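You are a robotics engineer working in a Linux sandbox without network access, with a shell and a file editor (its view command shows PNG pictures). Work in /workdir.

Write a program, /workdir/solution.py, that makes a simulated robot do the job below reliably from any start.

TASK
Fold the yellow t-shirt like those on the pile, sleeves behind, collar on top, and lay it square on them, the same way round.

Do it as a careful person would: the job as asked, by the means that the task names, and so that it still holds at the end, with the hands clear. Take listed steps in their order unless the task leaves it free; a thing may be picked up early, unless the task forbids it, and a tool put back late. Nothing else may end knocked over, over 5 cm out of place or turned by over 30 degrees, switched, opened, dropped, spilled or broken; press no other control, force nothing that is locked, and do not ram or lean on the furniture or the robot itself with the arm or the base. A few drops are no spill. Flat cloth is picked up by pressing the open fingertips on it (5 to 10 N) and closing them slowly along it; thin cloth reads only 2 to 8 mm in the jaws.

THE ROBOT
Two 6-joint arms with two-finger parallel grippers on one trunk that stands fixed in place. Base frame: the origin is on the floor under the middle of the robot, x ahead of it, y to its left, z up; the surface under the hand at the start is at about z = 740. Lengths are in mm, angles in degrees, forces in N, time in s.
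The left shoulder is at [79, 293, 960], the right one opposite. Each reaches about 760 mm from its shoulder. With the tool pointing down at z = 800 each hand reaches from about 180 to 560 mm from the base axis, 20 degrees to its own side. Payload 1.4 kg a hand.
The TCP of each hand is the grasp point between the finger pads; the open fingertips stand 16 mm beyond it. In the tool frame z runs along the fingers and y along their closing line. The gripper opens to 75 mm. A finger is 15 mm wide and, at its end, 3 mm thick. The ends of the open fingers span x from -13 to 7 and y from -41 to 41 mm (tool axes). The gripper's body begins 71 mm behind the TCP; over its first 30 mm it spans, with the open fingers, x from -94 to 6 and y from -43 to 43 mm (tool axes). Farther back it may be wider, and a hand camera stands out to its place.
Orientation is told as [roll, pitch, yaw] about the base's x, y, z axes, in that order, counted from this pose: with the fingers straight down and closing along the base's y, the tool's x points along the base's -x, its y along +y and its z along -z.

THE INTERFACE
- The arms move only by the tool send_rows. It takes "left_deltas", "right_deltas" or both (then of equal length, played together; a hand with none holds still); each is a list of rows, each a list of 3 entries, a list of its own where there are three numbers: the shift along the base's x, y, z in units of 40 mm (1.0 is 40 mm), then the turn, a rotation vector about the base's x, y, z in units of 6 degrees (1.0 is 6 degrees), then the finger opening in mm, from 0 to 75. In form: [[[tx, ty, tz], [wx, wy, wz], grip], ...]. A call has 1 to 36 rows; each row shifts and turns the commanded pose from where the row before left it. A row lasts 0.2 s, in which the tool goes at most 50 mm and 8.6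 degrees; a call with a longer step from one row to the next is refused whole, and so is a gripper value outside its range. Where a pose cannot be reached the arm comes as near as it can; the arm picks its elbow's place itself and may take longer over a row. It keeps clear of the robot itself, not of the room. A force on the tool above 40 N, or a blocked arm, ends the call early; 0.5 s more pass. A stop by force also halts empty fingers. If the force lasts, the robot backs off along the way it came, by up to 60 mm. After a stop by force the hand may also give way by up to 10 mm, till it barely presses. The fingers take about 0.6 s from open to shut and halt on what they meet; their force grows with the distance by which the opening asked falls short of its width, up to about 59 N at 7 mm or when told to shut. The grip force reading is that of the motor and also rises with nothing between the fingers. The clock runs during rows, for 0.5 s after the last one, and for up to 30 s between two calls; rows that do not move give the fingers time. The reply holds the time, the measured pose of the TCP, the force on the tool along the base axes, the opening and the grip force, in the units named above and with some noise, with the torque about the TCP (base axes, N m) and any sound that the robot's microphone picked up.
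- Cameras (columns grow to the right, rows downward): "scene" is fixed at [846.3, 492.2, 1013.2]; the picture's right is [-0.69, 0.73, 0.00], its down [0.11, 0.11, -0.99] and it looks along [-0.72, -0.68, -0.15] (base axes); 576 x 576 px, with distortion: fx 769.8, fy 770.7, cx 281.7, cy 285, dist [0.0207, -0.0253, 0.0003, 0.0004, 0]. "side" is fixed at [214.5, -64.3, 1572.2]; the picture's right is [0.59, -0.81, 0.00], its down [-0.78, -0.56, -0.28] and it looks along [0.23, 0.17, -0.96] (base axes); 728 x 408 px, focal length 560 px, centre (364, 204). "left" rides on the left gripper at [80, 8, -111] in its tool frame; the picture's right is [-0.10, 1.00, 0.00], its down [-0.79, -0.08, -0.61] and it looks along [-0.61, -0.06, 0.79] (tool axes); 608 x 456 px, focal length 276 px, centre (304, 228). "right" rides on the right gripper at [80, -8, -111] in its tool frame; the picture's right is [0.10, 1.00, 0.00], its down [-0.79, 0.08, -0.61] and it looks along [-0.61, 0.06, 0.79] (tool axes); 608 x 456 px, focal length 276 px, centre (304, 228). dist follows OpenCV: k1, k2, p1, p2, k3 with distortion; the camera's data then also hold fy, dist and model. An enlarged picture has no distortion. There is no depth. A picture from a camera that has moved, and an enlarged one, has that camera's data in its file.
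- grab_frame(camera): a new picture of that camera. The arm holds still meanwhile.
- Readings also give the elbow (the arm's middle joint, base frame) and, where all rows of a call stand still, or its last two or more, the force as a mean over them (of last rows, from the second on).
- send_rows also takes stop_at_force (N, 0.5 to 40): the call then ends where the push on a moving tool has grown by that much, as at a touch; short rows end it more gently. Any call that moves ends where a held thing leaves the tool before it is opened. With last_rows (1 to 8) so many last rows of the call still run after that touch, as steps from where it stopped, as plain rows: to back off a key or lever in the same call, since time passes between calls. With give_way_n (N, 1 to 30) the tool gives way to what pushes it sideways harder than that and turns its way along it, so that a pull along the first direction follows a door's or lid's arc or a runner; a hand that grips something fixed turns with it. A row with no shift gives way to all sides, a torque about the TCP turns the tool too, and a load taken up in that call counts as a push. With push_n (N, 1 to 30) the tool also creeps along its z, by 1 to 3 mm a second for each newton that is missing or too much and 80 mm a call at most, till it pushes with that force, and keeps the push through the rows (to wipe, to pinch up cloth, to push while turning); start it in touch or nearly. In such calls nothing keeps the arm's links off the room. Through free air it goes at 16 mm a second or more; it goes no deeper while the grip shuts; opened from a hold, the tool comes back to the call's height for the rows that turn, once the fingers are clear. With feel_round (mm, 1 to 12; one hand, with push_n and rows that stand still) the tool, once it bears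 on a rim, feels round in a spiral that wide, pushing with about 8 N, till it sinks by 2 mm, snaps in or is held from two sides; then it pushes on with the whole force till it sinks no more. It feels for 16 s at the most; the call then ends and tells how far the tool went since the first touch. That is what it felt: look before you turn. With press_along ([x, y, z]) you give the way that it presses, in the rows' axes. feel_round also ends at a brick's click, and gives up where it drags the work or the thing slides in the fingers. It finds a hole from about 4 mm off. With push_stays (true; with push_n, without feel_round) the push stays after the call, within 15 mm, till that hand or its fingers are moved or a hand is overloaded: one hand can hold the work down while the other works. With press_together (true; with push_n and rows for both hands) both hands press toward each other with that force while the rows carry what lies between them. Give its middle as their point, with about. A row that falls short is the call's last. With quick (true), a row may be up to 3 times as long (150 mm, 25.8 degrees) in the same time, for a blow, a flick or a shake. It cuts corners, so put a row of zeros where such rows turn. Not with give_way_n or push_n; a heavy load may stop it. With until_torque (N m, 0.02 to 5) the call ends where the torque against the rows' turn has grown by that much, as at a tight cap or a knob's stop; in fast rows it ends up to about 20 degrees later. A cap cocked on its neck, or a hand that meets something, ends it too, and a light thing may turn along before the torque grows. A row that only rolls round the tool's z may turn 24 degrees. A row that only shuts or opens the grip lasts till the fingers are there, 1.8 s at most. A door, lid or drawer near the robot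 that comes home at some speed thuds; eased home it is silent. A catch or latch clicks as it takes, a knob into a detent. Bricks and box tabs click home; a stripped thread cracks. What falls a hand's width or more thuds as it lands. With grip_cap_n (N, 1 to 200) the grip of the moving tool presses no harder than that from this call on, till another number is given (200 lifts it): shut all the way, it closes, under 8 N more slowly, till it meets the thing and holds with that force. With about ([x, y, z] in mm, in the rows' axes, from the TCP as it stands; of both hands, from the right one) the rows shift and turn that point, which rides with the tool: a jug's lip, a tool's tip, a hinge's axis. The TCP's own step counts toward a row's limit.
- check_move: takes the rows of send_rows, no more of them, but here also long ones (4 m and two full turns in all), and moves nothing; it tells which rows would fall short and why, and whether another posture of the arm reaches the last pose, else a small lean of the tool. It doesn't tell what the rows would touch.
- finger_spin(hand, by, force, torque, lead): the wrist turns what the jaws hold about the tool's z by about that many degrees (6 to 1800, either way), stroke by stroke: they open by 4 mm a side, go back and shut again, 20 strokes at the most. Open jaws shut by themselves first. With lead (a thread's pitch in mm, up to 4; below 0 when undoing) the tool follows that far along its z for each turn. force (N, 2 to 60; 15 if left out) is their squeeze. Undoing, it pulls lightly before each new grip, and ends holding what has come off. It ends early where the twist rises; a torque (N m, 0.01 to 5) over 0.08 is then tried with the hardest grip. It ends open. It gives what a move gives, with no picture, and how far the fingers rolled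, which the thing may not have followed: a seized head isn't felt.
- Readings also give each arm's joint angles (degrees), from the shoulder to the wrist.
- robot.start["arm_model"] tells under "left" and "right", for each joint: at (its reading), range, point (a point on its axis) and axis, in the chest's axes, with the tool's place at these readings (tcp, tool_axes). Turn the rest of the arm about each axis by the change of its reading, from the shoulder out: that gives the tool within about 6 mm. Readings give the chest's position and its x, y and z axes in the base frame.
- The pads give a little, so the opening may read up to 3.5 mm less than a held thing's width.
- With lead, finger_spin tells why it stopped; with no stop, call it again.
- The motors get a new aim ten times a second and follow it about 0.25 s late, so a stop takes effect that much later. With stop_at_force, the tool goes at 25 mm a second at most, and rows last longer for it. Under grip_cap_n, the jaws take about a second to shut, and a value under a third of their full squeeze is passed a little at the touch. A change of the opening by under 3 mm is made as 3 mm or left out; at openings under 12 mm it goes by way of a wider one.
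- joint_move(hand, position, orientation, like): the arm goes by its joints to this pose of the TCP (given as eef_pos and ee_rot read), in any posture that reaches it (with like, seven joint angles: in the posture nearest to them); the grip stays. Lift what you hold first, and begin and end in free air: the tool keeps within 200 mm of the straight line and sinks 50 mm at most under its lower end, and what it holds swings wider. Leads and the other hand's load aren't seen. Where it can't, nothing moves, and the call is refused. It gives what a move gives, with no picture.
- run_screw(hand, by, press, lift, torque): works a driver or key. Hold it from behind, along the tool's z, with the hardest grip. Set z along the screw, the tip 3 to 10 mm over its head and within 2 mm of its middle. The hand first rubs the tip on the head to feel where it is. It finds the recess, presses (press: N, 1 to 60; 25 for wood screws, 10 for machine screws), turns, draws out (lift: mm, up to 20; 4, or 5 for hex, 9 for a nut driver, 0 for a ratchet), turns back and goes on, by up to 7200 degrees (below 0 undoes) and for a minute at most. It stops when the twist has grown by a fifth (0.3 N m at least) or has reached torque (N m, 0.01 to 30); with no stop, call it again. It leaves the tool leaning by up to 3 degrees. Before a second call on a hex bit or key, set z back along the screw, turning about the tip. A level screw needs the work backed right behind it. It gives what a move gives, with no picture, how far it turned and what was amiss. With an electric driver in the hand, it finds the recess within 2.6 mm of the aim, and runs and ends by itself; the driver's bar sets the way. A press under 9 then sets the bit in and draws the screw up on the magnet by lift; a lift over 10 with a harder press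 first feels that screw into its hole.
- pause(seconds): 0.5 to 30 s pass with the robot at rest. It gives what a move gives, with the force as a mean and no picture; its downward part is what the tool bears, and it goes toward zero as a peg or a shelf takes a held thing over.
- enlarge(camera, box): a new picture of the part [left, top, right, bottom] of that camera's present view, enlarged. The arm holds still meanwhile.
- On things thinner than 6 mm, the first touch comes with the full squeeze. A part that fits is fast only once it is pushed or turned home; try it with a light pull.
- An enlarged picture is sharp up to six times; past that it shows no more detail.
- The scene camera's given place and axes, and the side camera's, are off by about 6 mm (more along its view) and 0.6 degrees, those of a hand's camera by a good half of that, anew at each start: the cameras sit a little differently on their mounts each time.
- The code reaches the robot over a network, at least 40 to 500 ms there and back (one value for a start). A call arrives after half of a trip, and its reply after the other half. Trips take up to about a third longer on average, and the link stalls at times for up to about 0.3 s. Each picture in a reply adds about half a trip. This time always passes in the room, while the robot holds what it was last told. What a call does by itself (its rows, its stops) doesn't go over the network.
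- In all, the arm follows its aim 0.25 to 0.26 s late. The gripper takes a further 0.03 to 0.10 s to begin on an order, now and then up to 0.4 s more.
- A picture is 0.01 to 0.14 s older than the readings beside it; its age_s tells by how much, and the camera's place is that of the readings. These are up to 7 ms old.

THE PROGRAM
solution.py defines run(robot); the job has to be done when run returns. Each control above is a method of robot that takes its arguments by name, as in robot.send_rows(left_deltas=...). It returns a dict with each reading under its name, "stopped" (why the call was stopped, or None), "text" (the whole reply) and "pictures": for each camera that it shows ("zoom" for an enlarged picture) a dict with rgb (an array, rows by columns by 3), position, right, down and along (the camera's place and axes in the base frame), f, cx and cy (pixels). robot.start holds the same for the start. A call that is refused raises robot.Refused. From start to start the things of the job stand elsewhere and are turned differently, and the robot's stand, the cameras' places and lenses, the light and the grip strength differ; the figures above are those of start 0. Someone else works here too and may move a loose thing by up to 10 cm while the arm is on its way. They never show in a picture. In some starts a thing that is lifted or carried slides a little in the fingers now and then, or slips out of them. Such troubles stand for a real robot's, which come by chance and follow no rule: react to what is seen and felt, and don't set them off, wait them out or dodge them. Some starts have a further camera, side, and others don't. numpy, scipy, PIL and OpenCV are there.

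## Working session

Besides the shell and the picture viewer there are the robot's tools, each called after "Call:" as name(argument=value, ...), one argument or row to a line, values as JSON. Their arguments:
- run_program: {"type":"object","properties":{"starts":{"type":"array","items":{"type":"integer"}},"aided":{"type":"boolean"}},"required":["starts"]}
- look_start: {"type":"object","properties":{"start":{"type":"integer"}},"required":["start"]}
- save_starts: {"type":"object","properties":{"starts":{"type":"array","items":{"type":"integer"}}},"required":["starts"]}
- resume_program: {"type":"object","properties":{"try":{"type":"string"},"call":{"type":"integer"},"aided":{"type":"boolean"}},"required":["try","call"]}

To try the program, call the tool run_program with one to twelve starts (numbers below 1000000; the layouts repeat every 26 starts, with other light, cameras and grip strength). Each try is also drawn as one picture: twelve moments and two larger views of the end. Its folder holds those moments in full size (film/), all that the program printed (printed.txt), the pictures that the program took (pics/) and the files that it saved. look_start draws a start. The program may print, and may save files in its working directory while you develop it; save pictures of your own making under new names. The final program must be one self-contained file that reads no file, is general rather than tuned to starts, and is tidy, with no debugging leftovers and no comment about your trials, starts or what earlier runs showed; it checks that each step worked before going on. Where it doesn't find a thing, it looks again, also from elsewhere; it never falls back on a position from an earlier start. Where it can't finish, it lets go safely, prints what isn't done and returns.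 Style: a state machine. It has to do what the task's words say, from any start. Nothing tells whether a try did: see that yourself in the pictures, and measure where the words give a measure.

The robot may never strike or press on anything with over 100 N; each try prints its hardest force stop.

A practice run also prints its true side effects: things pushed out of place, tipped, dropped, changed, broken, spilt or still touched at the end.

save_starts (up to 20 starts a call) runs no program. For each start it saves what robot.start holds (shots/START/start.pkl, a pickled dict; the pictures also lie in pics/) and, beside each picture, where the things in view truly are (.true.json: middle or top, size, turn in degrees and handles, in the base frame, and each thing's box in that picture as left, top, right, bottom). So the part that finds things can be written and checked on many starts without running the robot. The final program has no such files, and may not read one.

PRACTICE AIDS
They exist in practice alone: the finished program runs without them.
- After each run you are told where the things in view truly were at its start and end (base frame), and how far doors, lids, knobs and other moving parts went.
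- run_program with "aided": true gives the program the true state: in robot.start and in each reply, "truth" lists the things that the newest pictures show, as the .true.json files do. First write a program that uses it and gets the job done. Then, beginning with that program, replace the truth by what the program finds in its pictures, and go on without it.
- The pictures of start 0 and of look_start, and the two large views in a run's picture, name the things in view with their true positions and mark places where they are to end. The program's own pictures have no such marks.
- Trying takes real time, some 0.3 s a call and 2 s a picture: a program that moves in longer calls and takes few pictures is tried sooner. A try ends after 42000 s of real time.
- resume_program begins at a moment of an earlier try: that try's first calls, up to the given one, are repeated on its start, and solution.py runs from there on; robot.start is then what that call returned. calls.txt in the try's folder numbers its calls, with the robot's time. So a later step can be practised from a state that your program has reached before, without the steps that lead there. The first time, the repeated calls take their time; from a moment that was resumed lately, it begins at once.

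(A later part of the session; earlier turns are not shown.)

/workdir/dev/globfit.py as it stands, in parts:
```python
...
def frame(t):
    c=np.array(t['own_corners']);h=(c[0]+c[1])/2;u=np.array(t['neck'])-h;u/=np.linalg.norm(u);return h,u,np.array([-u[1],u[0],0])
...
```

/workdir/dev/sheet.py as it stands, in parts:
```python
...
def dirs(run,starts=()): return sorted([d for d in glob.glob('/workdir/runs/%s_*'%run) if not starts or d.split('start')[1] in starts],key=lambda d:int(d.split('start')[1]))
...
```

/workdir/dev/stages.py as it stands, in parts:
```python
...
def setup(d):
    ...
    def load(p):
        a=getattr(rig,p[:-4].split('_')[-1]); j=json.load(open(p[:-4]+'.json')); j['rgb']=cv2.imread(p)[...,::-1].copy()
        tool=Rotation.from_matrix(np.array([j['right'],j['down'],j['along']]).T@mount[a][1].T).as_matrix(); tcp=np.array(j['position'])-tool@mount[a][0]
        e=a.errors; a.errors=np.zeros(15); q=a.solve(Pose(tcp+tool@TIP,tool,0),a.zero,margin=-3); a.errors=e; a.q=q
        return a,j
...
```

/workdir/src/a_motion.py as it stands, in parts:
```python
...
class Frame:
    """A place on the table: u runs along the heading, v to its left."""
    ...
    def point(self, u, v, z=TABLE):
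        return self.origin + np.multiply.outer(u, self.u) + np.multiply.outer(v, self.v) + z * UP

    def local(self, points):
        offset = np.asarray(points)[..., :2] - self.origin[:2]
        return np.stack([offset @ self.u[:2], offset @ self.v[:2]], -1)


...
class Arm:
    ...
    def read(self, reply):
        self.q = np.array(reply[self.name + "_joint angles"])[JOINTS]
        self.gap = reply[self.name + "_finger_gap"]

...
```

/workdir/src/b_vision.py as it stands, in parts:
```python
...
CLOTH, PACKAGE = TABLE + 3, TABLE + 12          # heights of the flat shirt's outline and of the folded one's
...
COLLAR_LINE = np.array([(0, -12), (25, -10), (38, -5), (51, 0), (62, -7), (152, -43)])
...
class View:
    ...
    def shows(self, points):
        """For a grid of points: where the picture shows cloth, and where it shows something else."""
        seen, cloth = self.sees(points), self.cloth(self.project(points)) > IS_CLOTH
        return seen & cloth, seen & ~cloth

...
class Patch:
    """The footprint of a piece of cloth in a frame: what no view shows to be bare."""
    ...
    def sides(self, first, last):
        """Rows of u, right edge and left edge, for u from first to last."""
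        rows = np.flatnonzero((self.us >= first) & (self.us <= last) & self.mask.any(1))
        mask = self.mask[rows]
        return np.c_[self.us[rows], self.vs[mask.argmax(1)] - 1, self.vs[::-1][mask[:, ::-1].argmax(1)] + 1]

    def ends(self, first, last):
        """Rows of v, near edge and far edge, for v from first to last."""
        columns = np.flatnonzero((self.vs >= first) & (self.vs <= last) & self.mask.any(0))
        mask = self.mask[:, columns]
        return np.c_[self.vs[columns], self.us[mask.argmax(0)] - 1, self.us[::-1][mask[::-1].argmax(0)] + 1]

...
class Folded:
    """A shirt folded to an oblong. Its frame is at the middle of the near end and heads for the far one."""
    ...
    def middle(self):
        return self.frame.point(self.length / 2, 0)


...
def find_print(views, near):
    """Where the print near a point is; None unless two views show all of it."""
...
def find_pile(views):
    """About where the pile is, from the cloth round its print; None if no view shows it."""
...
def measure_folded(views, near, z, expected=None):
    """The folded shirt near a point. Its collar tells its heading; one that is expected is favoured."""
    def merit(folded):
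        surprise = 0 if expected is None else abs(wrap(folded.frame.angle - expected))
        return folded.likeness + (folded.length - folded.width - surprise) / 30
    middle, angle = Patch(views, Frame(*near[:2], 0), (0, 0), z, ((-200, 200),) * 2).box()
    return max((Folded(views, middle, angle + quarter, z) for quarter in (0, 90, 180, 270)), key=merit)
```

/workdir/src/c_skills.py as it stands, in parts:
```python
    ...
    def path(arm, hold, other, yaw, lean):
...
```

```bash
cd /workdir && python3 dev/meas.py 069; cp dev/v.jpg dev/v069.jpg; python3 dev/meas.py 078; cp dev/v.jpg dev/v078.jpg
```

```text
3012 pile 214x180 folded 206x186 | beyond pile (near far right left) [-2  4 -2  6] | print off [-1 -4 29]
3013 pile 218x182 folded 240x200 | beyond pile (near far right left) [ 6 12  2 34] | print off [16 -2 27]
3014 pile 216x180 folded 225x196 | beyond pile (near far right left) [ 0 14  2 20] | print off [10 -1 26]
3015 pile 214x182 folded 221x186 | beyond pile (near far right left) [-2 10  6  2] | print off [  9 -12  31]
3016 pile 218x182 folded 219x192 | beyond pile (near far right left) [0 8 8 2] | print off [  7 -10  30]
3017 pile 216x182 folded 224x182 | beyond pile (near far right left) [4 4 0 2] | print off [  6 -11  32]
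3018 pile 215x182 folded 228x184 | beyond pile (near far right left) [4 8 6 2] | print off [10 -5 30]
3019 pile 211x172 folded 219x180 | beyond pile (near far right left) [16  0 14  4] | print off [-2  0 30]
3020 pile 215x182 folded 215x176 | beyond pile (near far right left) [ 8 -2  0 14] | print off [-1 -4 32]
3021 pile 216x180 folded 229x182 | beyond pile (near far right left) [ 0 12 10  0] | print off [ 17 -11  30]
3022 pile 214x182 folded 232x194 | beyond pile (near far right left) [ 2 12  8  6] | print off [16 -5 28]
3023 pile 219x178 folded 233x172 | beyond pile (near far right left) [24  6 12 -2] | print off [12 -4 33]
3050 pile 215x180 folded 225x186 | beyond pile (near far right left) [ 2  8 10  4] | print off [ 7 -2 30]
3051 pile 216x180 folded 220x196 | beyond pile (near far right left) [ 0  8  6 24] | print off [ 5 -6 28]
3052 pile 216x180 folded 217x194 | beyond pile (near far right left) [-2  8  0 24] | print off [11  3 32]
3053 pile 216x182 folded 220x188 | beyond pile (near far right left) [ 2  2 30  6] | print off [ 5 -9 29]
3054 pile 214x180 folded 225x178 | beyond pile (near far right left) [ 2 14 38  2] | print off [ 16 -14  30]
3055 pile 216x180 folded 222x192 | beyond pile (near far right left) [-2 16 22 14] | print off [18 -1 30]
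3056 pile 214x182 folded 214x190 | beyond pile (near far right left) [ 0  0 10  6] | print off [ -2 -10  31]
3057 pile 217x182 folded 212x194 | beyond pile (near far right left) [ 0  6 32  8] | print off [ 6 -6 30]
3058 pile 215x178 folded 222x182 | beyond pile (near far right left) [ 8  6  0 26] | print off [ 3 -5 26]
3059 pile 219x182 folded 220x192 | beyond pile (near far right left) [ 2  6  6 26] | print off [ 7 -7 31]
3060 pile 213x178 folded 218x186 | beyond pile (near far right left) [ 8  6  0 22] | print off [ 1  0 29]
3061 pile 221x182 folded 218x186 | beyond pile (near far right left) [10  2  6 22] | print off [ 5  2 26]
```

View /workdir/dev/v078.jpg

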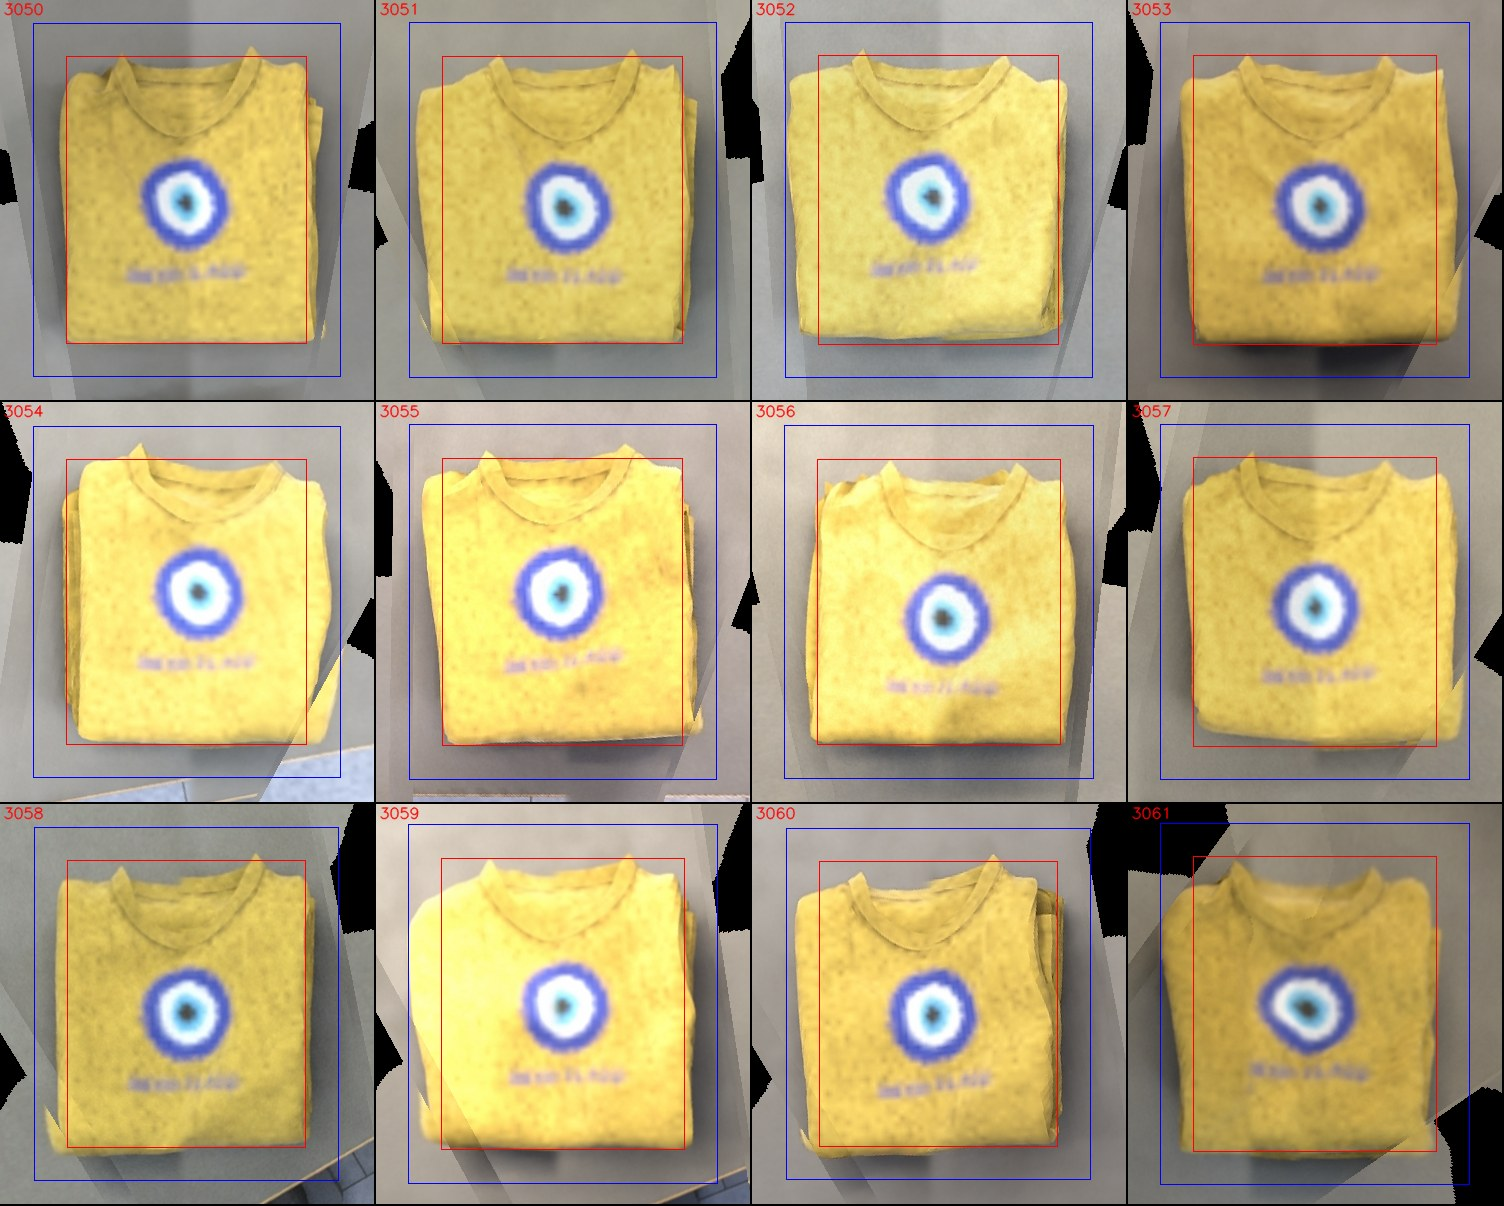

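```bash
cd /workdir && ls runs/078_start3059 runs/078_start3059/film && cat runs/078_start3059/printed.txt; ls runs/078_start3059/pics | tail -8; for d in runs/078_start*; do echo $d; cat $d/printed.txt; done
```

```text
runs/078_start3059:
calls.txt
film
film.png
pics
printed.txt
solution.py

runs/078_start3059/film:
00_0s.png
01_23s.png
02_45s.png
03_68s.png
04_85s.png
05_111s.png
06_135s.png
07_167s.png
08_199s.png
09_254s.png
10_305s.png
11_370s.png
The shirt lies folded on the pile.
327_right.json
327_right.png
331_right.json
331_right.png
335_right.json
335_right.png
340_right.json
340_right.png
runs/078_start3050
The shirt lies folded on the pile.
runs/078_start3051
The shirt lies folded on the pile.
runs/078_start3052
The shirt lies folded on the pile.
runs/078_start3053
The shirt lies folded on the pile.
runs/078_start3054
The shirt lies folded on the pile.
runs/078_start3055
The shirt lies folded on the pile.
runs/078_start3056
The shirt lies folded on the pile.
runs/078_start3057
The shirt lies folded on the pile.
runs/078_start3058
Trouble in lay_on: the jaws do not hold all layers of the shirt
The shirt lies folded on the pile.
runs/078_start3059
The shirt lies folded on the pile.
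runs/078_start3060
The shirt lies folded on the pile.
runs/078_start3061
The shirt lies folded on the pile.
```

```bash
cd /workdir && cat dev/stages.py; echo ------; cat dev/widths.py; echo -----; cat dev/sheet.py; echo ----; cat dev/build.sh
```

```text
"""stages.py RUN:START ...: every look at the strip and the package of clean runs"""
import sys,json; sys.path.insert(0,'/workdir/dev')
from sheet import *
from multiprocessing import Pool
def setup(d):
    n=d.split('start')[1]; st=pickle.load(open('/workdir/shots/%s/start.pkl'%n,'rb')); rig=Rig(FakeRobot(st)); mount={}
    for a in rig.arms:
        v=View(rig,a,st['pictures'][a.name]); mount[a]=v.mount_place,v.mount_axes
    def load(p):
        a=getattr(rig,p[:-4].split('_')[-1]); j=json.load(open(p[:-4]+'.json')); j['rgb']=cv2.imread(p)[...,::-1].copy()
        tool=Rotation.from_matrix(np.array([j['right'],j['down'],j['along']]).T@mount[a][1].T).as_matrix(); tcp=np.array(j['position'])-tool@mount[a][0]
        e=a.errors; a.errors=np.zeros(15); q=a.solve(Pose(tcp+tool@TIP,tool,0),a.zero,margin=-3); a.errors=e; a.q=q
        return a,j
    P=[p for p in sorted(glob.glob(d+'/pics/*.png')) if '/000_' not in p]
    def pairs(ps):
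        V=[]
        for k in range(0,len(ps),2):
            L=[load(p) for p in ps[k:k+2]]; V+=[View(rig,a,j) for a,j in L]
        return V
    V=pairs(P[:10]); balance(V); fit_shirt(V,match_pattern(Plan(V))[0],PATTERN,True)
    def get(ps):
        rig.left.q=rig.left.solve(rig.rest(rig.left),rig.left.zero); return [View(rig,*load(p)) for p in ps]
    return P,pairs,get
def above(V,f,z,cell=1.2,U=140,W=135):
    us=np.arange(U,-U,-cell); vs=np.arange(W,-W,-cell); Q=f.point(*np.meshgrid(us,vs,indexing='ij'),z); im=tot=0
    for v in V:
        px=v.project(Q); w=(sample(v.clear,px)>.99)*np.exp(-np.abs(f.local(v.place)[1]-vs)[None]/4-abs(f.local(v.place)[0])/8)
        im=im+w[...,None]*sample(v.rgb,px); tot=tot+w
    return np.ascontiguousarray((im/np.maximum(tot,1e-200)[...,None]).astype(np.uint8)[...,::-1])
def one(spec):
    d=dirs(spec[:3],[spec[4:]])[0]; P,pairs,get=setup(d); last=max(k for k,p in enumerate(P) if 'left' in p)
    z=lambda p:json.load(open(p[:-4]+'.json'))['position'][2]
    high=[k for k in range(last) if 'left' in P[k] and z(P[k])>1000][-1]
    ims=[label(top(pairs(P[high-2:high+2]),Frame(205,5,0),((0,520),(-140,140)),748,2.23),spec[4:])]
    R=[p for p in P[last+2:] if z(p)>1010]
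    for k in range(0,len(R),4):
        V=get(R[k:k+4]); aims=[(v.place,v.rays([304,120])/np.linalg.norm(v.rays([304,120]))) for v in V]
        c=np.mean([p+r*(775-p[2])/r[2] for p,r in aims],0); m=find_print(V,c); m=c if m is None else m
        if 790<m[2]<815 and k+4<len(R): continue
        pk=measure_folded(V,m,PACKAGE if m[2]<790 else 805)
        ims.append(label(above(V,Frame(*pk.middle()[:2],pk.frame.angle),764 if m[2]<790 else 825),'%.0fx%.0f'%(pk.length,pk.width)))
    return ims
if __name__=='__main__':
    cv2.imwrite('/workdir/dev/v.jpg',grid(Pool(4).map(one,sys.argv[1:])),[cv2.IMWRITE_JPEG_QUALITY,88])
------
import sys,glob,ast,re,numpy as np
A=[]
for d in sorted(glob.glob('/workdir/runs/%s_*'%sys.argv[1])):
    L=open(d+'/out.txt').read().split('\n'); S=[l for l in L if l.startswith('STRIP')]
    if len(S)<2: continue
    s=S[1]; a=np.array(ast.literal_eval(s[s.index('[['):])); p=[l for l in L if l.startswith('PILE')][0]
    print(d.split('start')[1],*a[0],'|',*a[1],''); A.append(a)
print(np.median([a for a in A if a.shape[1]==9],0))
-----
"""contact sheet: sheet.py RUN kind[,kind] [starts...] ; one column per start, one row per picked look"""
import sys,re,ast; sys.path.insert(0,'/workdir/dev')
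from lib import *
exec(open('/workdir/dev/relief.py').read())
def truths(d):
    out={}
    for l in open(d+'/out.txt'):
        if l.startswith('TRUTH') and not l.startswith('TRUTH trace'): out[l.split()[1]]=ast.literal_eval(l[l.index('{'):])
    return out
def top(V,f,span,z,cell=1.25,power=12,one=None):
    us=np.arange(span[0][1],span[0][0],-cell); vs=np.arange(span[1][1],span[1][0],-cell)
    P=f.point(*np.meshgrid(us,vs,indexing='ij'),z); im=0; tot=0
    for v in (V if one is None else [V[one]]):
        px,o=v.project(P),P-v.place
        w=(sample(v.clear,px)>.99)*(o@v.axes[:,2]>30)*(o[...,2]**2/(o**2).sum(-1))**power
        im=im+w[...,None]*sample(v.rgb,px); tot=tot+w
    return np.ascontiguousarray((im/np.maximum(tot,1e-30)[...,None]).astype(np.uint8)[...,::-1])
def label(im,t): cv2.putText(im,t,(3,14),0,0.5,(0,0,255),1,cv2.LINE_AA); return im
def grid(rows):
    h=[max(i.shape[0] for i in r) for r in rows]; W=max(sum(i.shape[1]+2 for i in r) for r in rows); out=np.zeros((sum(h)+2*len(h),W,3),np.uint8); y=0
    for r,hh in zip(rows,h):
        x=0
        for i in r: out[y:y+i.shape[0],x:x+i.shape[1]]=i; x+=i.shape[1]+2
        y+=hh+2
    return out
def dirs(run,starts=()): return sorted([d for d in glob.glob('/workdir/runs/%s_*'%run) if not starts or d.split('start')[1] in starts],key=lambda d:int(d.split('start')[1]))
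def looks(d,kind): return sorted(glob.glob(d+'/v_??_%s.pkl'%kind))
if __name__=='__main__':
    rows=[]
    for spec in sys.argv[2].split(','):
        kind,i=spec.split(':'); row=[]
        for d in dirs(sys.argv[1],sys.argv[3:]):
            L=looks(d,kind)
            try: p=L[int(i)]
            except IndexError: continue
            rig,V=load_views(p); n=d.split('start')[1]
            if kind in('check_side','check_strip','check_flat'):
                x0=250 if kind!='check_strip' else 205
                t=truths(d).get(os.path.basename(p)[2:-4]); y=t['neck'][1] if t else 10
                im=top(V,Frame(x0,y/2+5,0),((0,500),(-135,135)),748,1.9)
            else:
                t=truths(d)[os.path.basename(p)[2:-4]]; c=np.array(t['centre'] if kind!='inspect' else t['pile'][0]); z=765 if kind!='inspect' else 825
                a=0 if kind!='inspect' else t['pile'][1]+90
                im=top(V,Frame(*c[:2],a),((-150,150),(-140,140)),z,1.6)
            row.append(label(im,n+' '+os.path.basename(p)[2:4]))
        rows.append(row)
    cv2.imwrite('/workdir/dev/v.jpg',grid(rows),[cv2.IMWRITE_JPEG_QUALITY,88])
----
#!/bin/bash
# usage: build.sh [variant files]  -> /workdir/solution.py ; without arguments the clean program
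cd /workdir
if [ $# -gt 0 ]; then cat src/[a-y]_*.py dev/hook.py "$@" > ${TARGET:-solution.py}; else cat src/[a-y]_*.py > ${TARGET:-solution.py}; fi
python3 -m py_compile ${TARGET:-solution.py}
```

```bash
cd /workdir && ls runs/078_start3059/pics/*.png | xargs -n1 basename | tr '\n' ' '; nproc
```

```text
000_left.png 000_right.png 000_scene.png 000_side.png 004_left.png 005_right.png 010_left.png 011_right.png 016_left.png 017_right.png 021_left.png 022_right.png 027_left.png 028_right.png 036_right.png 040_right.png 045_right.png 049_right.png 068_left.png 069_right.png 073_left.png 074_right.png 081_left.png 095_right.png 113_left.png 114_right.png 118_left.png 119_right.png 125_right.png 139_left.png 156_left.png 157_right.png 161_left.png 162_right.png 178_left.png 179_right.png 183_left.png 184_right.png 189_left.png 190_right.png 203_left.png 204_right.png 215_right.png 219_right.png 224_right.png 228_right.png 232_right.png 245_right.png 250_right.png 254_right.png 258_right.png 263_right.png 276_right.png 280_right.png 284_right.png 288_right.png 293_right.png 297_right.png 301_right.png 305_right.png 310_right.png 327_right.png 331_right.png 335_right.png 340_right.png 2
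```

```bash
cd /workdir && cat > dev/halves.py <<'EOF'
"""halves.py RUN...: the strip's half widths about its collar, from the pictures of clean runs"""
import sys; sys.path.insert(0,'/workdir/dev')
from stages import *
def centre(p):
    far=np.median(p.ends(-np.inf,np.inf)[:,2]); mid=np.median(p.sides(far-90,far-40)[:,1:].mean(1)); F=[]
    for c in mid+np.arange(-25,26):
        v,_,e=p.ends(c-74,c+74).T
        if len(v)>60:
            r=e-np.interp(np.abs(v-c),*COLLAR_LINE.T); F.append((np.abs(r-np.polyval(np.polyfit(v,r,1),v)).mean(),c))
    return min(F)[1]
def job(d):
    P,pairs,get=setup(d); last=max(k for k,p in enumerate(P) if 'left' in p)
    z=lambda p:json.load(open(p[:-4]+'.json'))['position'][2]
    high=[k for k in range(last) if 'left' in P[k] and z(P[k])>1000][-1]
    s=Folded(pairs(P[high-2:high+2]),np.array([468,5,743.]),0,CLOTH,300); c=centre(s.patch)
    W=[np.median(s.patch.sides(a,b)[:,1:],0) for a,b in ((15,70),(100,140),(190,230),(280,320),(s.length-65,s.length-35))]
    return [int(d.split('start')[1])]+[np.ptp(w) for w in W]+[c-W[-1][0],W[-1][1]-c]
if __name__=='__main__':
    A=np.array(Pool(2).map(job,[d for r in sys.argv[1:] for d in dirs(r)]))
    print('start | width hem,120,210,300,shoulder | first second')
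    for a in A: print(*a.round().astype(int))
    print('mean',A[:,1:].mean(0).round(1)); print('sd',A[:,1:].std(0).round(1))
EOF
python3 dev/halves.py 069 078
```

```text
multiprocessing.pool.RemoteTraceback: 
"""
Traceback (most recent call last):
  File "/workdir/dev/halves.py", line 15, in job
    s=Folded(pairs(P[high-2:high+2]),np.array([468,5,743.]),0,CLOTH,300); c=centre(s.patch)
  File "src", line 698, in __init__
lib.Trouble: the shirt does not look folded
"""

The above exception was the direct cause of the following exception:

Traceback (most recent call last):
  File "/workdir/dev/halves.py", line 19, in <module>
    A=np.array(Pool(2).map(job,[d for r in sys.argv[1:] for d in dirs(r)]))
               ~~~~~~~~~~~^^^^^^^^^^^^^^^^^^^^^^^^^^^^^^^^^^^^^^^^^^^^^^^^
lib.Trouble: the shirt does not look folded
```

```bash
cd /workdir && python3 - <<'EOF'
s=open('dev/halves.py').read()
old=s[s.index("    high=[k"):s.index("    W=[np")]
new='''    for high in [k for k in range(last) if 'left' in P[k] and z(P[k])>1000][::-2]:
        try: s=Folded(pairs(P[high-2:high+2]),np.array([468,5,743.]),0,CLOTH,300)
        except Exception: continue
        if s.length>380: break
    c=centre(s.patch)
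'''
open('dev/halves.py','w').write(s.replace(old,new))
EOF
python3 dev/halves.py 069 078
```

```text
start | width hem,120,210,300,shoulder | first second
3012 168 174 176 172 168 85 83
3013 180 188 190 184 174 94 80
3014 164 174 180 182 184 99 85
3015 174 182 186 182 182 98 84
3016 165 176 182 182 176 84 92
3017 170 174 176 176 174 87 87
3018 168 172 180 178 172 88 84
3019 162 170 174 174 174 79 95
3020 162 170 174 176 176 83 93
3021 168 174 178 180 182 88 94
3022 174 176 180 178 174 95 79
3023 164 168 166 168 164 80 84
3050 170 182 184 178 172 86 86
3051 174 176 180 182 186 102 84
3052 182 182 186 184 180 84 96
3053 166 174 180 182 180 89 91
3054 164 166 168 170 172 87 85
3055 164 176 188 184 184 92 92
3056 170 182 184 180 180 96 84
3057 169 180 186 188 190 94 96
3058 182 184 184 180 176 87 89
3059 169 176 184 184 182 92 90
3060 156 162 174 176 168 86 82
3061 170 176 178 176 172 81 91
mean [ 169.0  175.6  179.9  179.0  176.8   89.0   87.8]
sd [   6.2    5.9    5.9    4.8    6.2    6.1    5.0]
```

```bash
cd /workdir && python3 dev/stages.py 078:3061 078:3059 078:3052 078:3051 078:3060
```

```text
(no output)
```

View /workdir/dev/v.jpg

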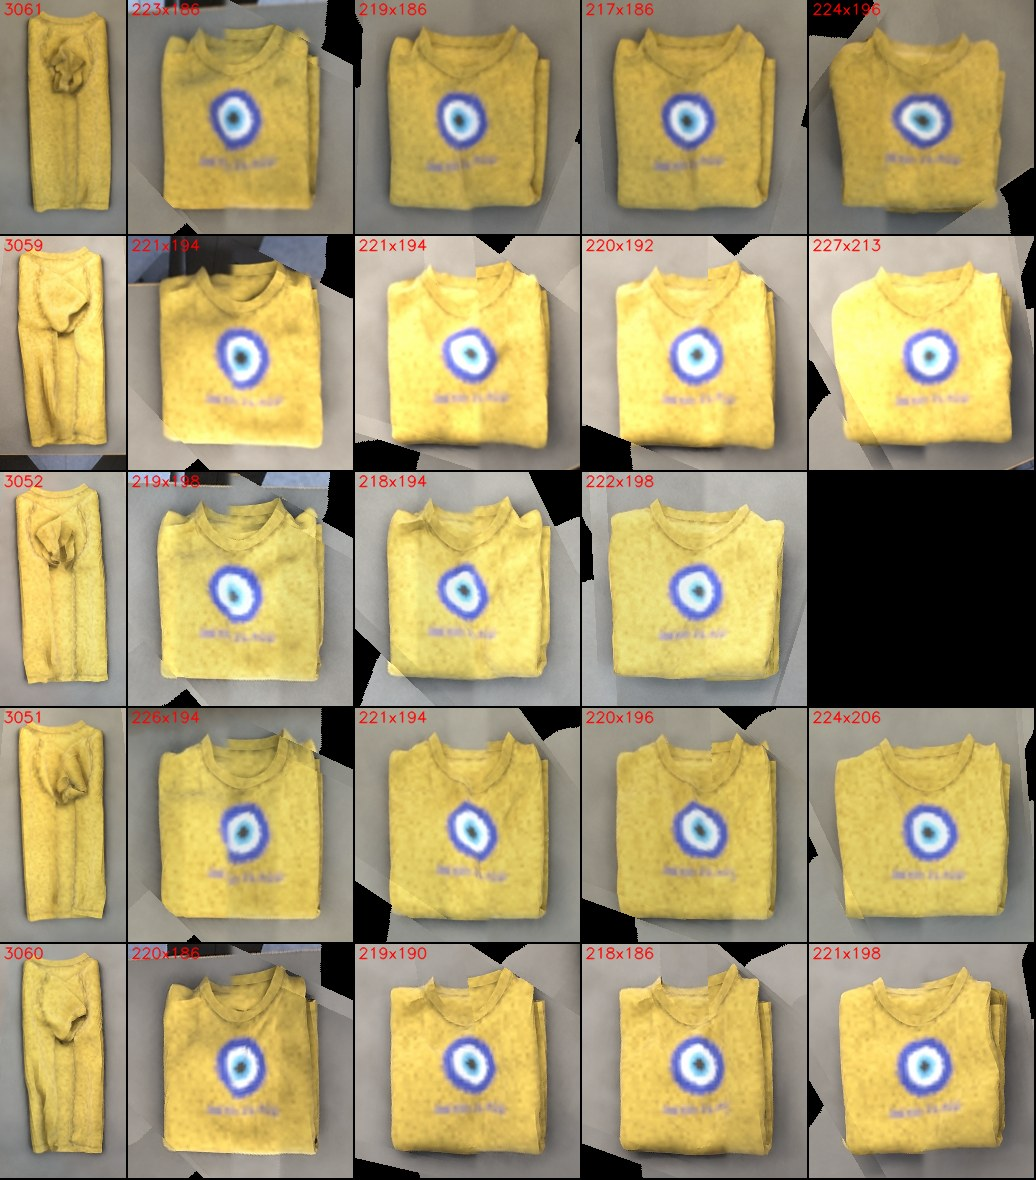

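```bash
cd /workdir && ls shots/3059 shots/3059/pics && cat shots/3059/pics/*right*.true.json; echo; cat dev/hook.py; echo; ls -d runs/*/out.txt | tail -5; grep -h TRUTH $(ls -d runs/*/out.txt | tail -1) | tail -3 | cut -c1-600
```

```text
shots/3059:
pics
start.pkl

shots/3059/pics:
000_left.json
000_left.png
000_left.true.json
000_right.json
000_right.png
000_right.true.json
000_scene.json
000_scene.png
000_scene.true.json
000_side.json
000_side.png
000_side.true.json
{"time_s": 0.0, "things": [{"name": "yellow t-shirt", "centre": [503.0, 83.0, 742.0], "corners": [[258.0, 229.0, 742.0], [287.0, -103.0, 742.0], [639.0, -159.0, 743.0], [596.0, 344.0, 743.0]], "top_z": 749.0, "own_corners": [[287.0, -103.0, 742.0], [258.0, 229.0, 742.0], [596.0, 344.0, 743.0], [639.0, -159.0, 743.0]], "lies_open": 1.0, "neck": [705.0, 100.0, 742.0], "box": [248, 57, 608, 322]}, {"name": "folded yellow t-shirt", "centre": [433.0, -355.0, 792.0], "size": [189.0, 229.0, 21.0], "yaw": -112.0, "tilt": 0, "foot_top_z": [782.0, 802.0], "box": [0, 92, 153, 277]}, {"name": "folded yellow t-shirt", "centre": [432.0, -362.0, 771.0], "size": [189.0, 229.0, 21.0], "yaw": -111.0, "tilt": 0, "foot_top_z": [758.0, 783.0], "box": [0, 80, 153, 251]}, {"name": "folded yellow t-shirt", "centre": [439.0, -357.0, 750.0], "size": [189.0, 229.0, 21.0], "yaw": -114.0, "tilt": 0, "foot_top_z": [738.0, 762.0], "box": [0, 76, 169, 250]}]}


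# ---- development harness
import os, glob, pickle, time, traceback
START = int(os.path.basename(os.getcwd()).split('start')[1].split('_')[0]) if 'start' in os.path.basename(os.getcwd()) else 0
OUT = open('out.txt', 'w', buffering=1)
np.set_printoptions(linewidth=200, formatter={'float': lambda v: '%.1f' % v})
def say(*a): print(*a, file=OUT)
RESUME = None; STOP = None; TRACE = (); SNAPS = {}
class Halt(BaseException): pass
class Spy:
    def __init__(s, robot): s.r = robot; s.start = robot.start; s.n = 0; s.truth = {}; s.clock = 0; s.note(robot.start); s.state = ''; s.k = 0
    def note(s, r):
        for t in r.get('truth') or []:
            if 'own_corners' in t: s.truth['shirt'] = t
            elif 'folded' in t['name'] and t['centre'][2] > 785: s.truth['pile'] = t
    def tell(s, label):
        t = s.truth.get('shirt')
        if t: say('TRUTH', label, dict(c=np.array(t['own_corners']).round().astype(int).tolist(), neck=t['neck'], top=t['top_z'], centre=t.get('centre'), size=t.get('size'), k=t['corners'], pile=[s.truth.get('pile', {}).get(k) for k in ('centre', 'yaw')]))
    def snap(s, cam, name):
        try: p = s.grab_frame(camera=cam)['pictures'][cam]['rgb']
        except Exception: return
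        cv2.imwrite('s_%03d_%s.jpg' % (s.n, name), p[..., ::-1])
    def zoom(s, rig, arm, name):
        x, y = s.box; p = s.enlarge(camera=arm.name, box=[x - 90, y - 70, x + 90, y + 70])['pictures']['zoom']['rgb']
        cv2.imwrite('s_%03d_%s.jpg' % (s.n, name), p[::-1, ::-1, ::-1])
    def __getattr__(s, name):
        f = getattr(s.r, name)
        if name == 'Refused': return f
        def call(**k):
            r = f(**k); s.n += 1; s.note(r)
            if name in ('send_rows', 'joint_move', 'pause'):
                s.clock = r['clock']
                say('  #%d %s t=%.1f' % (s.n, name[:5], r['clock']), *['%s %s %s g%.1f F%s' % (h[0], np.array(r[h + '_eef_pos']), np.array(r[h + '_ee_rot']), r[h + '_finger_gap'], np.array(r[h + '_ft_force'])) for h in ('left', 'right') if h + '_deltas' in k or k.get('hand') == h], r['stopped'] or '', [r[x] for x in r if 'reach' in x] or '')
            if name == 'check_move' and 'every row is in reach' not in r['text']: say('  #%d check' % s.n, r['text'][:260].replace('\n', ' '))
            return r
        return call
def freeze(o):
    if isinstance(o, Arm): return ('arm', o.name)
    if isinstance(o, (Frame, Pose, Folded, Patch, View)): return ('obj', type(o).__name__, {k: freeze(v) for k, v in o.__dict__.items() if k != 'yellow'})
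    if isinstance(o, list): return [freeze(x) for x in o]
    return o
def thaw(o, rig):
    if isinstance(o, tuple) and len(o) and isinstance(o[0], str):
        if o[0] == 'arm': return getattr(rig, o[1])
        if o[0] == 'obj':
            c = globals()[o[1]]; x = c.__new__(c); x.__dict__.update({k: thaw(v, rig) for k, v in o[2].items()})
            if o[1] == 'View': x.yellow = yellowness(x.rgb)
            return x
    if isinstance(o, list): return [thaw(x, rig) for x in o]
    return o
def keep(name, V):
    pickle.dump([(v.arm.name, v.q, v.arm.errors, v.rgb, v.focal, v.centre, v.mount_place, v.mount_axes, v.clear.astype(np.uint8)) for v in V], open('v_%s.pkl' % name, 'wb'))
def report(s, f, label):
    if 'pile' not in s.truth: return
    t, p = s.truth['shirt'], s.truth['pile']; L = lambda q: (f.frame.local(np.array(q, float)) - (f.length / 2, 0)).round().astype(int).tolist()
    say('REP', label, 'hem', L(t['own_corners'][:2]), 'slv', L(t['own_corners'][2:]), 'neck', L(t['neck']), 'c', L(t['centre']), 'top', int(t['top_z']), *(('pile', L(p['centre']), '%.0f' % wrap(p['yaw'] + 90 - f.frame.angle)) if label != 'package' else ()))
def overhang(job, views):
    pile = job.pile; patch = Patch(views, pile.frame, (110, 0), job.top[2] + 8, ((-120, 340), (-220, 220)))
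    right, left = np.median(patch.sides(20, pile.length - 45)[:, 1:], 0) * (-1, 1) - pile.width / 2
    return np.array([-np.median(patch.ends(-60, 60)[:, 1]), patch.collar()[0] - pile.length, right, left])
def mark_of(job, views):
    m = find_print(views, np.r_[job.pile.middle()[:2], job.top[2] + 22])
    return None if m is None else np.r_[job.pile.frame.local(m) - job.pile.frame.local(job.top), m[2] - job.top[2]]
def brief(p): return None if p is None else '%s %.1f L %.0f W %.0f neck %.0f like %.1f' % (p.middle()[:2], p.frame.angle, p.length, p.width, 0, p.likeness)
def after(name, call):
    f = globals()[name]
    def g(*a, **k):
        r = f(*a, **k); call(r, *a, **k); return r
    globals()[name] = g
def looked(V, rig, *a):
    s = rig.robot; s.V = V; s.k += 1; keep('%02d_%s' % (s.k, s.state), V); s.tell('%02d_%s' % (s.k, s.state))
after('look', looked)
after('fit_shirt', lambda r, *a: say('FIT', r[0].origin[:2], '%.1f share %.2f' % (r[0].angle, r[2])))
after('pinch', lambda r, rig, g: say('PINCH', [(a.name, a.gap) for a in g]))
after('scoop', lambda r, rig, arm, *a: (say('SCOOP', arm.gap, arm.goal.tip)))
_missing = Patch.missing
def missing(p, v): r = _missing(p, v); say('MISSING %.2f' % r); return r
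Patch.missing = missing
_smooth = smooth_out
def smooth_out(rig, arm, outward):
    say('NOTE lag', Frame(0, 0, bearing(outward) + 90).local(arm.pose().tip - arm.goal.tip), '%.1f' % (arm.pose().tip[2] - arm.goal.tip[2])); _smooth(rig, arm, outward)
after('collar_path', lambda r, arm, held, strip, length, pull, sideways, lean, roll: arm.side > 0 and say('COLLAR', lean, roll, '%.0f %.0f' % (length, pull)))
after('lower_length', lambda r, V, f: (say('LOWER', r), keep('lower%d' % len(glob.glob('v_lower*')), V)))
_follow = Rig.follow
def follow(rig, paths, **k):
    s = rig.robot
    _follow(rig, paths, **k)
    if s.state in TRACE and s.state != 'lay_on' and any(a.gap > 0.6 and a.goal.grip in (0, 24, 30) for a in paths): s.snap('scene', s.state); s.tell('trace')
Rig.follow = follow
def watched(name):
    f = getattr(Job, name)
    def state(job):
        s = job.rig.robot; s.state = name; say('STATE', name, 'call', s.n, 't %.0f' % s.clock)
        data = dict(state=name, k=s.k, job={k: freeze(v) for k, v in job.__dict__.items() if k not in ('rig', 'views', 'find_shirt')}, views=freeze(job.views) if name == 'fold_side' and len(job.sides) == 1 else [],
                    arms={a.name: {k: freeze(v) for k, v in a.__dict__.items()} for a in job.rig.arms})
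        pickle.dump(data, open('st_%03d_%s.pkl' % (s.n, name), 'wb'))
        if STOP and STOP(job, name): raise Halt()
        try: r = f(job)
        except Exception as e: say('TROUBLE', name, repr(e)); say([t.name for t in traceback.extract_tb(e.__traceback__)][2:]); raise
        if name in ('find_pile', 'check_pile'): say('PILE', brief(job.pile), job.top[2])
        if name in ('check_strip',) or r is not None and r.__name__ == 'draw_in': say('STRIP', brief(job.strip), job.strip.patch.sides(10, 420)[::25, 1:].T.astype(int).tolist())
        if name == 'check_package': say('PACKAGE', brief(job.package))
        if name == 'inspect': say('OVERHANG', overhang(job, s.V)); say('MARK', mark_of(job, s.V)); report(s, job.pile, 'final')
        if name == 'check_package': report(s, job.package, 'package')
        if name == 'find_shirt': say('ERRORS', job.rig.left.errors, job.rig.right.errors)
        return r
    state.__name__ = name; setattr(Job, name, state)
for _n in [k for k, v in vars(Job).items() if callable(v) and k not in ('__init__', 'run', 'second_look', 'measure_pile', 'fold_lines', 'stage') and v.__code__.co_argcount == 1]: watched(_n)
def variant(k): pass
def run(robot):
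    spy = Spy(robot); variant(START // 26); job = None
    if RESUME and type(robot).__name__ != 'Dry':
        folder, call = RESUME(robot.start); path = sorted(glob.glob('/workdir/runs/%s/st_%03d_*.pkl' % (folder, call)), key=os.path.getmtime)[0]; data = pickle.load(open(path, 'rb'))
        spy.start = {**pickle.load(open('/workdir/shots/%d/start.pkl' % (START % 26), 'rb')), **robot.start}; spy.n = call; spy.k = data['k']
        job = Job(spy)
        for a in job.rig.arms: a.__dict__.update({k: thaw(v, job.rig) for k, v in data['arms'][a.name].items()}); a.read(robot.start)
        job.__dict__.update({k: thaw(v, job.rig) for k, v in data['job'].items()}); job.views = thaw(data['views'], job.rig)
        job.visits[data['state']] -= 1; job.find_shirt = getattr(job, data['state'])
    try: (job or Job(spy)).run()
    except Halt: pass
    except Exception as e: say(traceback.format_exc()); print('CRASH', repr(e)[:150])

runs/071_start3020/out.txt
runs/072_start3022/out.txt
runs/073_start2998/out.txt
runs/074_start2997/out.txt
runs/075_start3006/out.txt
TRUTH 01_ {'c': [[601, -90, 748], [569, -138, 749], [601, -39, 750], [541, -120, 759]], 'neck': [641.0, -123.0, 742.0], 'top': 773.0, 'centre': [535.0, -63.0, 751.0], 'size': None, 'k': [[403.0, -87.0, 749.0], [585.0, -198.0, 746.0], [681.0, -48.0, 748.0], [499.0, 69.0, 750.0]], 'pile': [[421.0, -392.0, 792.0], -121.0]}
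TRUTH 02_check_package {'c': [[601, -90, 748], [569, -138, 749], [601, -39, 750], [541, -120, 759]], 'neck': [641.0, -123.0, 742.0], 'top': 773.0, 'centre': [535.0, -63.0, 751.0], 'size': None, 'k': [[403.0, -87.0, 749.0], [585.0, -198.0, 746.0], [681.0, -48.0, 748.0], [499.0, 69.0, 750.0]], 'pile': [[421.0, -392.0, 792.0], -121.0]}
TRUTH 03_inspect {'c': [[483, -398, 811], [449, -452, 817], [478, -354, 812], [423, -435, 823]], 'neck': [513.0, -438.0, 804.0], 'top': 841.0, 'centre': [414.0, -377.0, 814.0], 'size': None, 'k': [[300.0, -412.0, 818.0], [462.0, -502.0, 804.0], [559.0, -357.0, 810.0], [377.0, -244.0, 820.0]], 'pile': [[421.0, -392.0, 792.0], -121.0]}
```

View /workdir/runs/078_start3059/film.png

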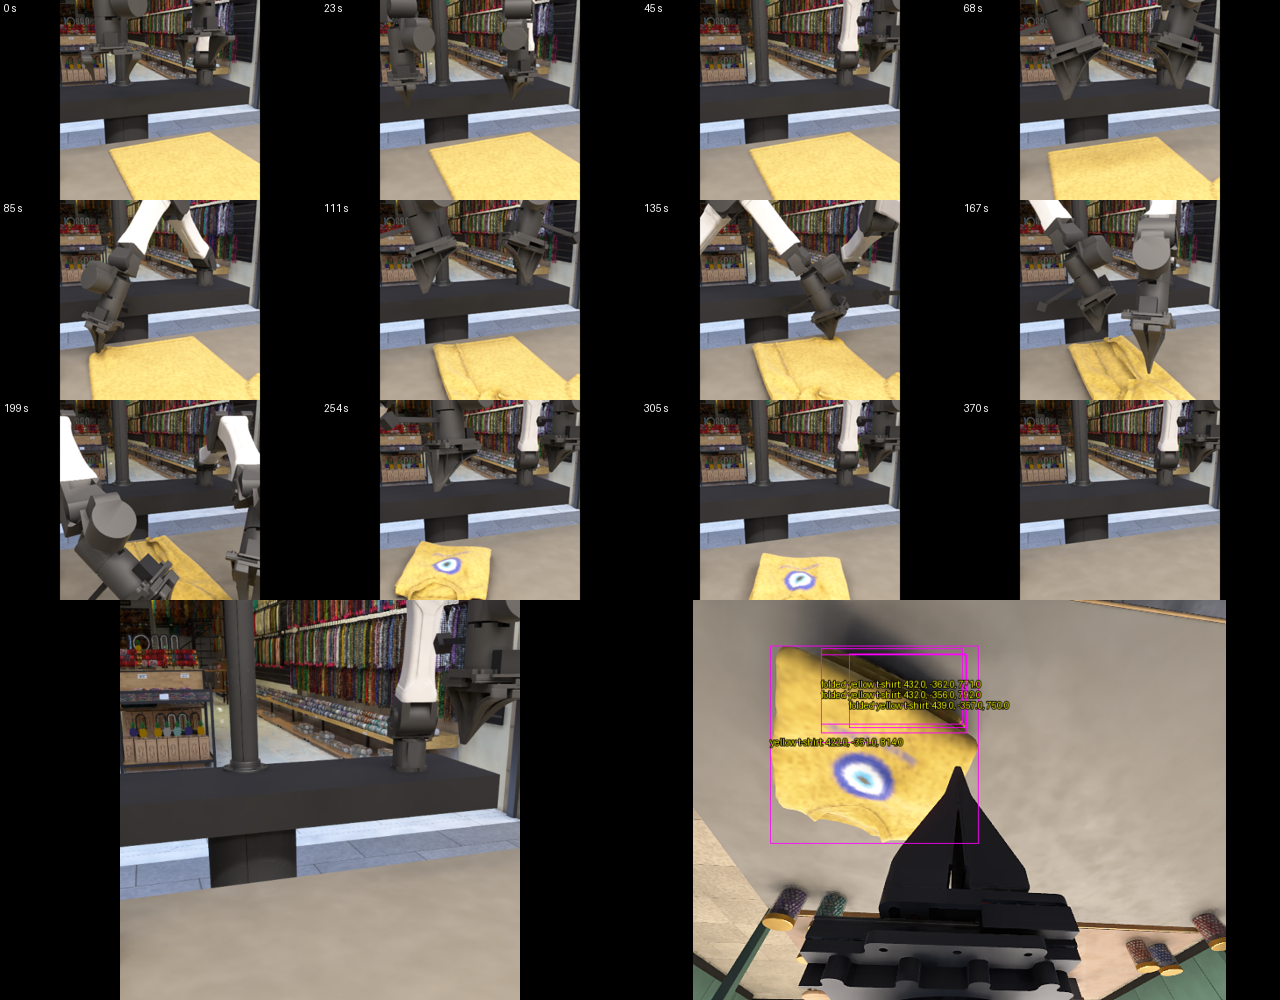

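```bash
cd /workdir && cat > dev/final.py <<'EOF'
"""final.py RUN...: outline of the pile before and after, each side from the views above that side"""
import sys; sys.path.insert(0,'/workdir/dev')
from stages import *
def profile(V,f,z):
    us=np.arange(-125,126,2.); vs=np.arange(0,150,1.); out=[]
    for side in (-1,1):
        W=sorted(V,key=lambda v:abs(f.local(v.place)[1]-side*95))[:2]; E=[]
        for v in W:
            Q=f.point(*np.meshgrid(us,side*vs,indexing='ij'),z); c,b=v.shows(Q)
            c=cv2.morphologyEx(c.astype(np.uint8),cv2.MORPH_OPEN,np.ones((3,3),np.uint8)).astype(bool)
            k=np.where(c.any(1),len(vs)-1-c[:,::-1].argmax(1),0); ok=b[np.arange(len(us)),np.minimum(k+3,len(vs)-1)]&c.any(1)
            E.append(np.where(ok,vs[k]+.5,np.nan))
        out.append(np.fmin(*E))
    return us,np.array(out)
def ends(V,f,z):
    p=Patch(V,f,(0,0),z,((-200,200),(-200,200))); e=p.ends(-85,85); return -e[:,1].min(),e[:,2].max()
def job(d):
    P,pairs,get=setup(d); E,B=get(P[-4:]),get(P[-9:-5]); n=d.split('start')[1]
    near=find_pile(E); mark=find_print(B,np.r_[near[:2],802]); pile=measure_folded(B,mark,mark[2]-5); f=Frame(*pile.middle()[:2],pile.frame.angle)
    us,b=profile(B,f,mark[2]-10); _,e=profile(E,f,mark[2]+12); m=np.abs(us)<100
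    return [int(n),*np.nanmax(b[:,m],1),*ends(B,f,mark[2]-8),*np.nanmax(e[:,m],1),*np.nanmedian(e[:,np.abs(us)<80],1),*ends(E,f,mark[2]+10)]
if __name__=='__main__':
    A=np.array(Pool(2).map(job,[d for r in sys.argv[1:] for d in dirs(r)]))
    A=np.c_[A,A[:,1]+A[:,2],A[:,3]+A[:,4],A[:,5]+A[:,6],A[:,7]+A[:,8],A[:,9]+A[:,10]]
    fmt='%s pile R%.0f L%.0f N%.0f F%.0f | end max R%.0f L%.0f median R%.0f L%.0f N%.0f F%.0f | pile %.0fx%.0f end %.0f(%.0f)x%.0f'
    for a in A: print(fmt%(int(a[0]),*a[1:]))
    print(fmt%('mean',*A[:,1:].mean(0))); print(fmt%('sd  ',*A[:,1:].std(0)))
EOF
python3 dev/final.py 069 078
```

```text
3012 pile R92 L92 N109 F109 | end max R92 L98 median R90 L96 N107 F111 | pile 184x218 end 189(187)x218
3013 pile R94 L92 N109 F111 | end max R96 L110 median R92 L108 N117 F117 | pile 186x220 end 206(200)x234
3014 pile R94 L92 N111 F109 | end max R98 L114 median R96 L109 N107 F121 | pile 187x220 end 211(204)x228
3015 pile R94 L92 N109 F109 | end max R100 L94 median R96 L94 N105 F115 | pile 187x218 end 194(190)x220
3016 pile R96 L92 N111 F111 | end max R104 L96 median R102 L96 N109 F115 | pile 188x222 end 199(197)x224
3017 pile R94 L92 N111 F109 | end max R96 L94 median R94 L94 N115 F113 | pile 187x220 end 190(189)x228
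3018 pile R94 L92 N109 F109 | end max R98 L94 median R96 L92 N111 F115 | pile 186x218 end 193(188)x226
3019 pile R88 L90 N109 F107 | end max R98 L96 median R96 L92 N121 F105 | pile 179x216 end 193(187)x226
3020 pile R94 L92 N109 F109 | end max R94 L106 median R92 L104 N115 F105 | pile 187x218 end 200(197)x220
3021 pile R94 L92 N111 F109 | end max R102 L92 median R96 L92 N109 F117 | pile 187x220 end 195(187)x226
3022 pile R94 L92 N109 F107 | end max R102 L100 median R100 L98 N111 F117 | pile 187x216 end 202(197)x228
3023 pile R92 L94 N111 F111 | end max R98 L96 median R92 L90 N133 F115 | pile 186x222 end 194(183)x248
3050 pile R94 L92 N109 F109 | end max R100 L96 median R96 L92 N111 F117 | pile 186x218 end 195(189)x228
3051 pile R94 L92 N109 F109 | end max R100 L110 median R98 L108 N109 F113 | pile 187x218 end 211(206)x222
3052 pile R94 L92 N111 F109 | end max R94 L114 median R92 L110 N107 F113 | pile 185x220 end 208(202)x220
3053 pile R92 L92 N111 F109 | end max R108 L100 median R106 L98 N111 F111 | pile 185x220 end 208(203)x222
3054 pile R92 L92 N109 F107 | end max R108 L94 median R104 L92 N109 F119 | pile 184x216 end 201(196)x228
3055 pile R94 L92 N111 F109 | end max R100 L106 median R96 L98 N107 F123 | pile 185x220 end 205(194)x230
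3056 pile R94 L92 N109 F109 | end max R104 L100 median R102 L98 N109 F107 | pile 185x218 end 203(199)x216
3057 pile R92 L92 N111 F109 | end max R106 L98 median R106 L95 N109 F113 | pile 184x220 end 205(200)x222
3058 pile R94 L92 N111 F109 | end max R96 L100 median R92 L98 N113 F111 | pile 187x220 end 195(191)x224
3059 pile R94 L92 N111 F111 | end max R100 L116 median R98 L112 N111 F113 | pile 186x222 end 216(210)x224
3060 pile R92 L92 N109 F109 | end max R92 L108 median R92 L106 N115 F111 | pile 185x218 end 201(198)x226
3061 pile R94 L96 N111 F113 | end max R96 L112 median R90 L104 N119 F111 | pile 190x224 end 208(194)x230
mean pile R93 L92 N110 F109 | end max R99 L102 median R96 L99 N112 F114 | pile 186x219 end 201(195)x226
sd   pile R1 L1 N1 F1 | end max R4 L8 median R4 L7 N6 F4 | pile 2x2 end 7(7)x6
```

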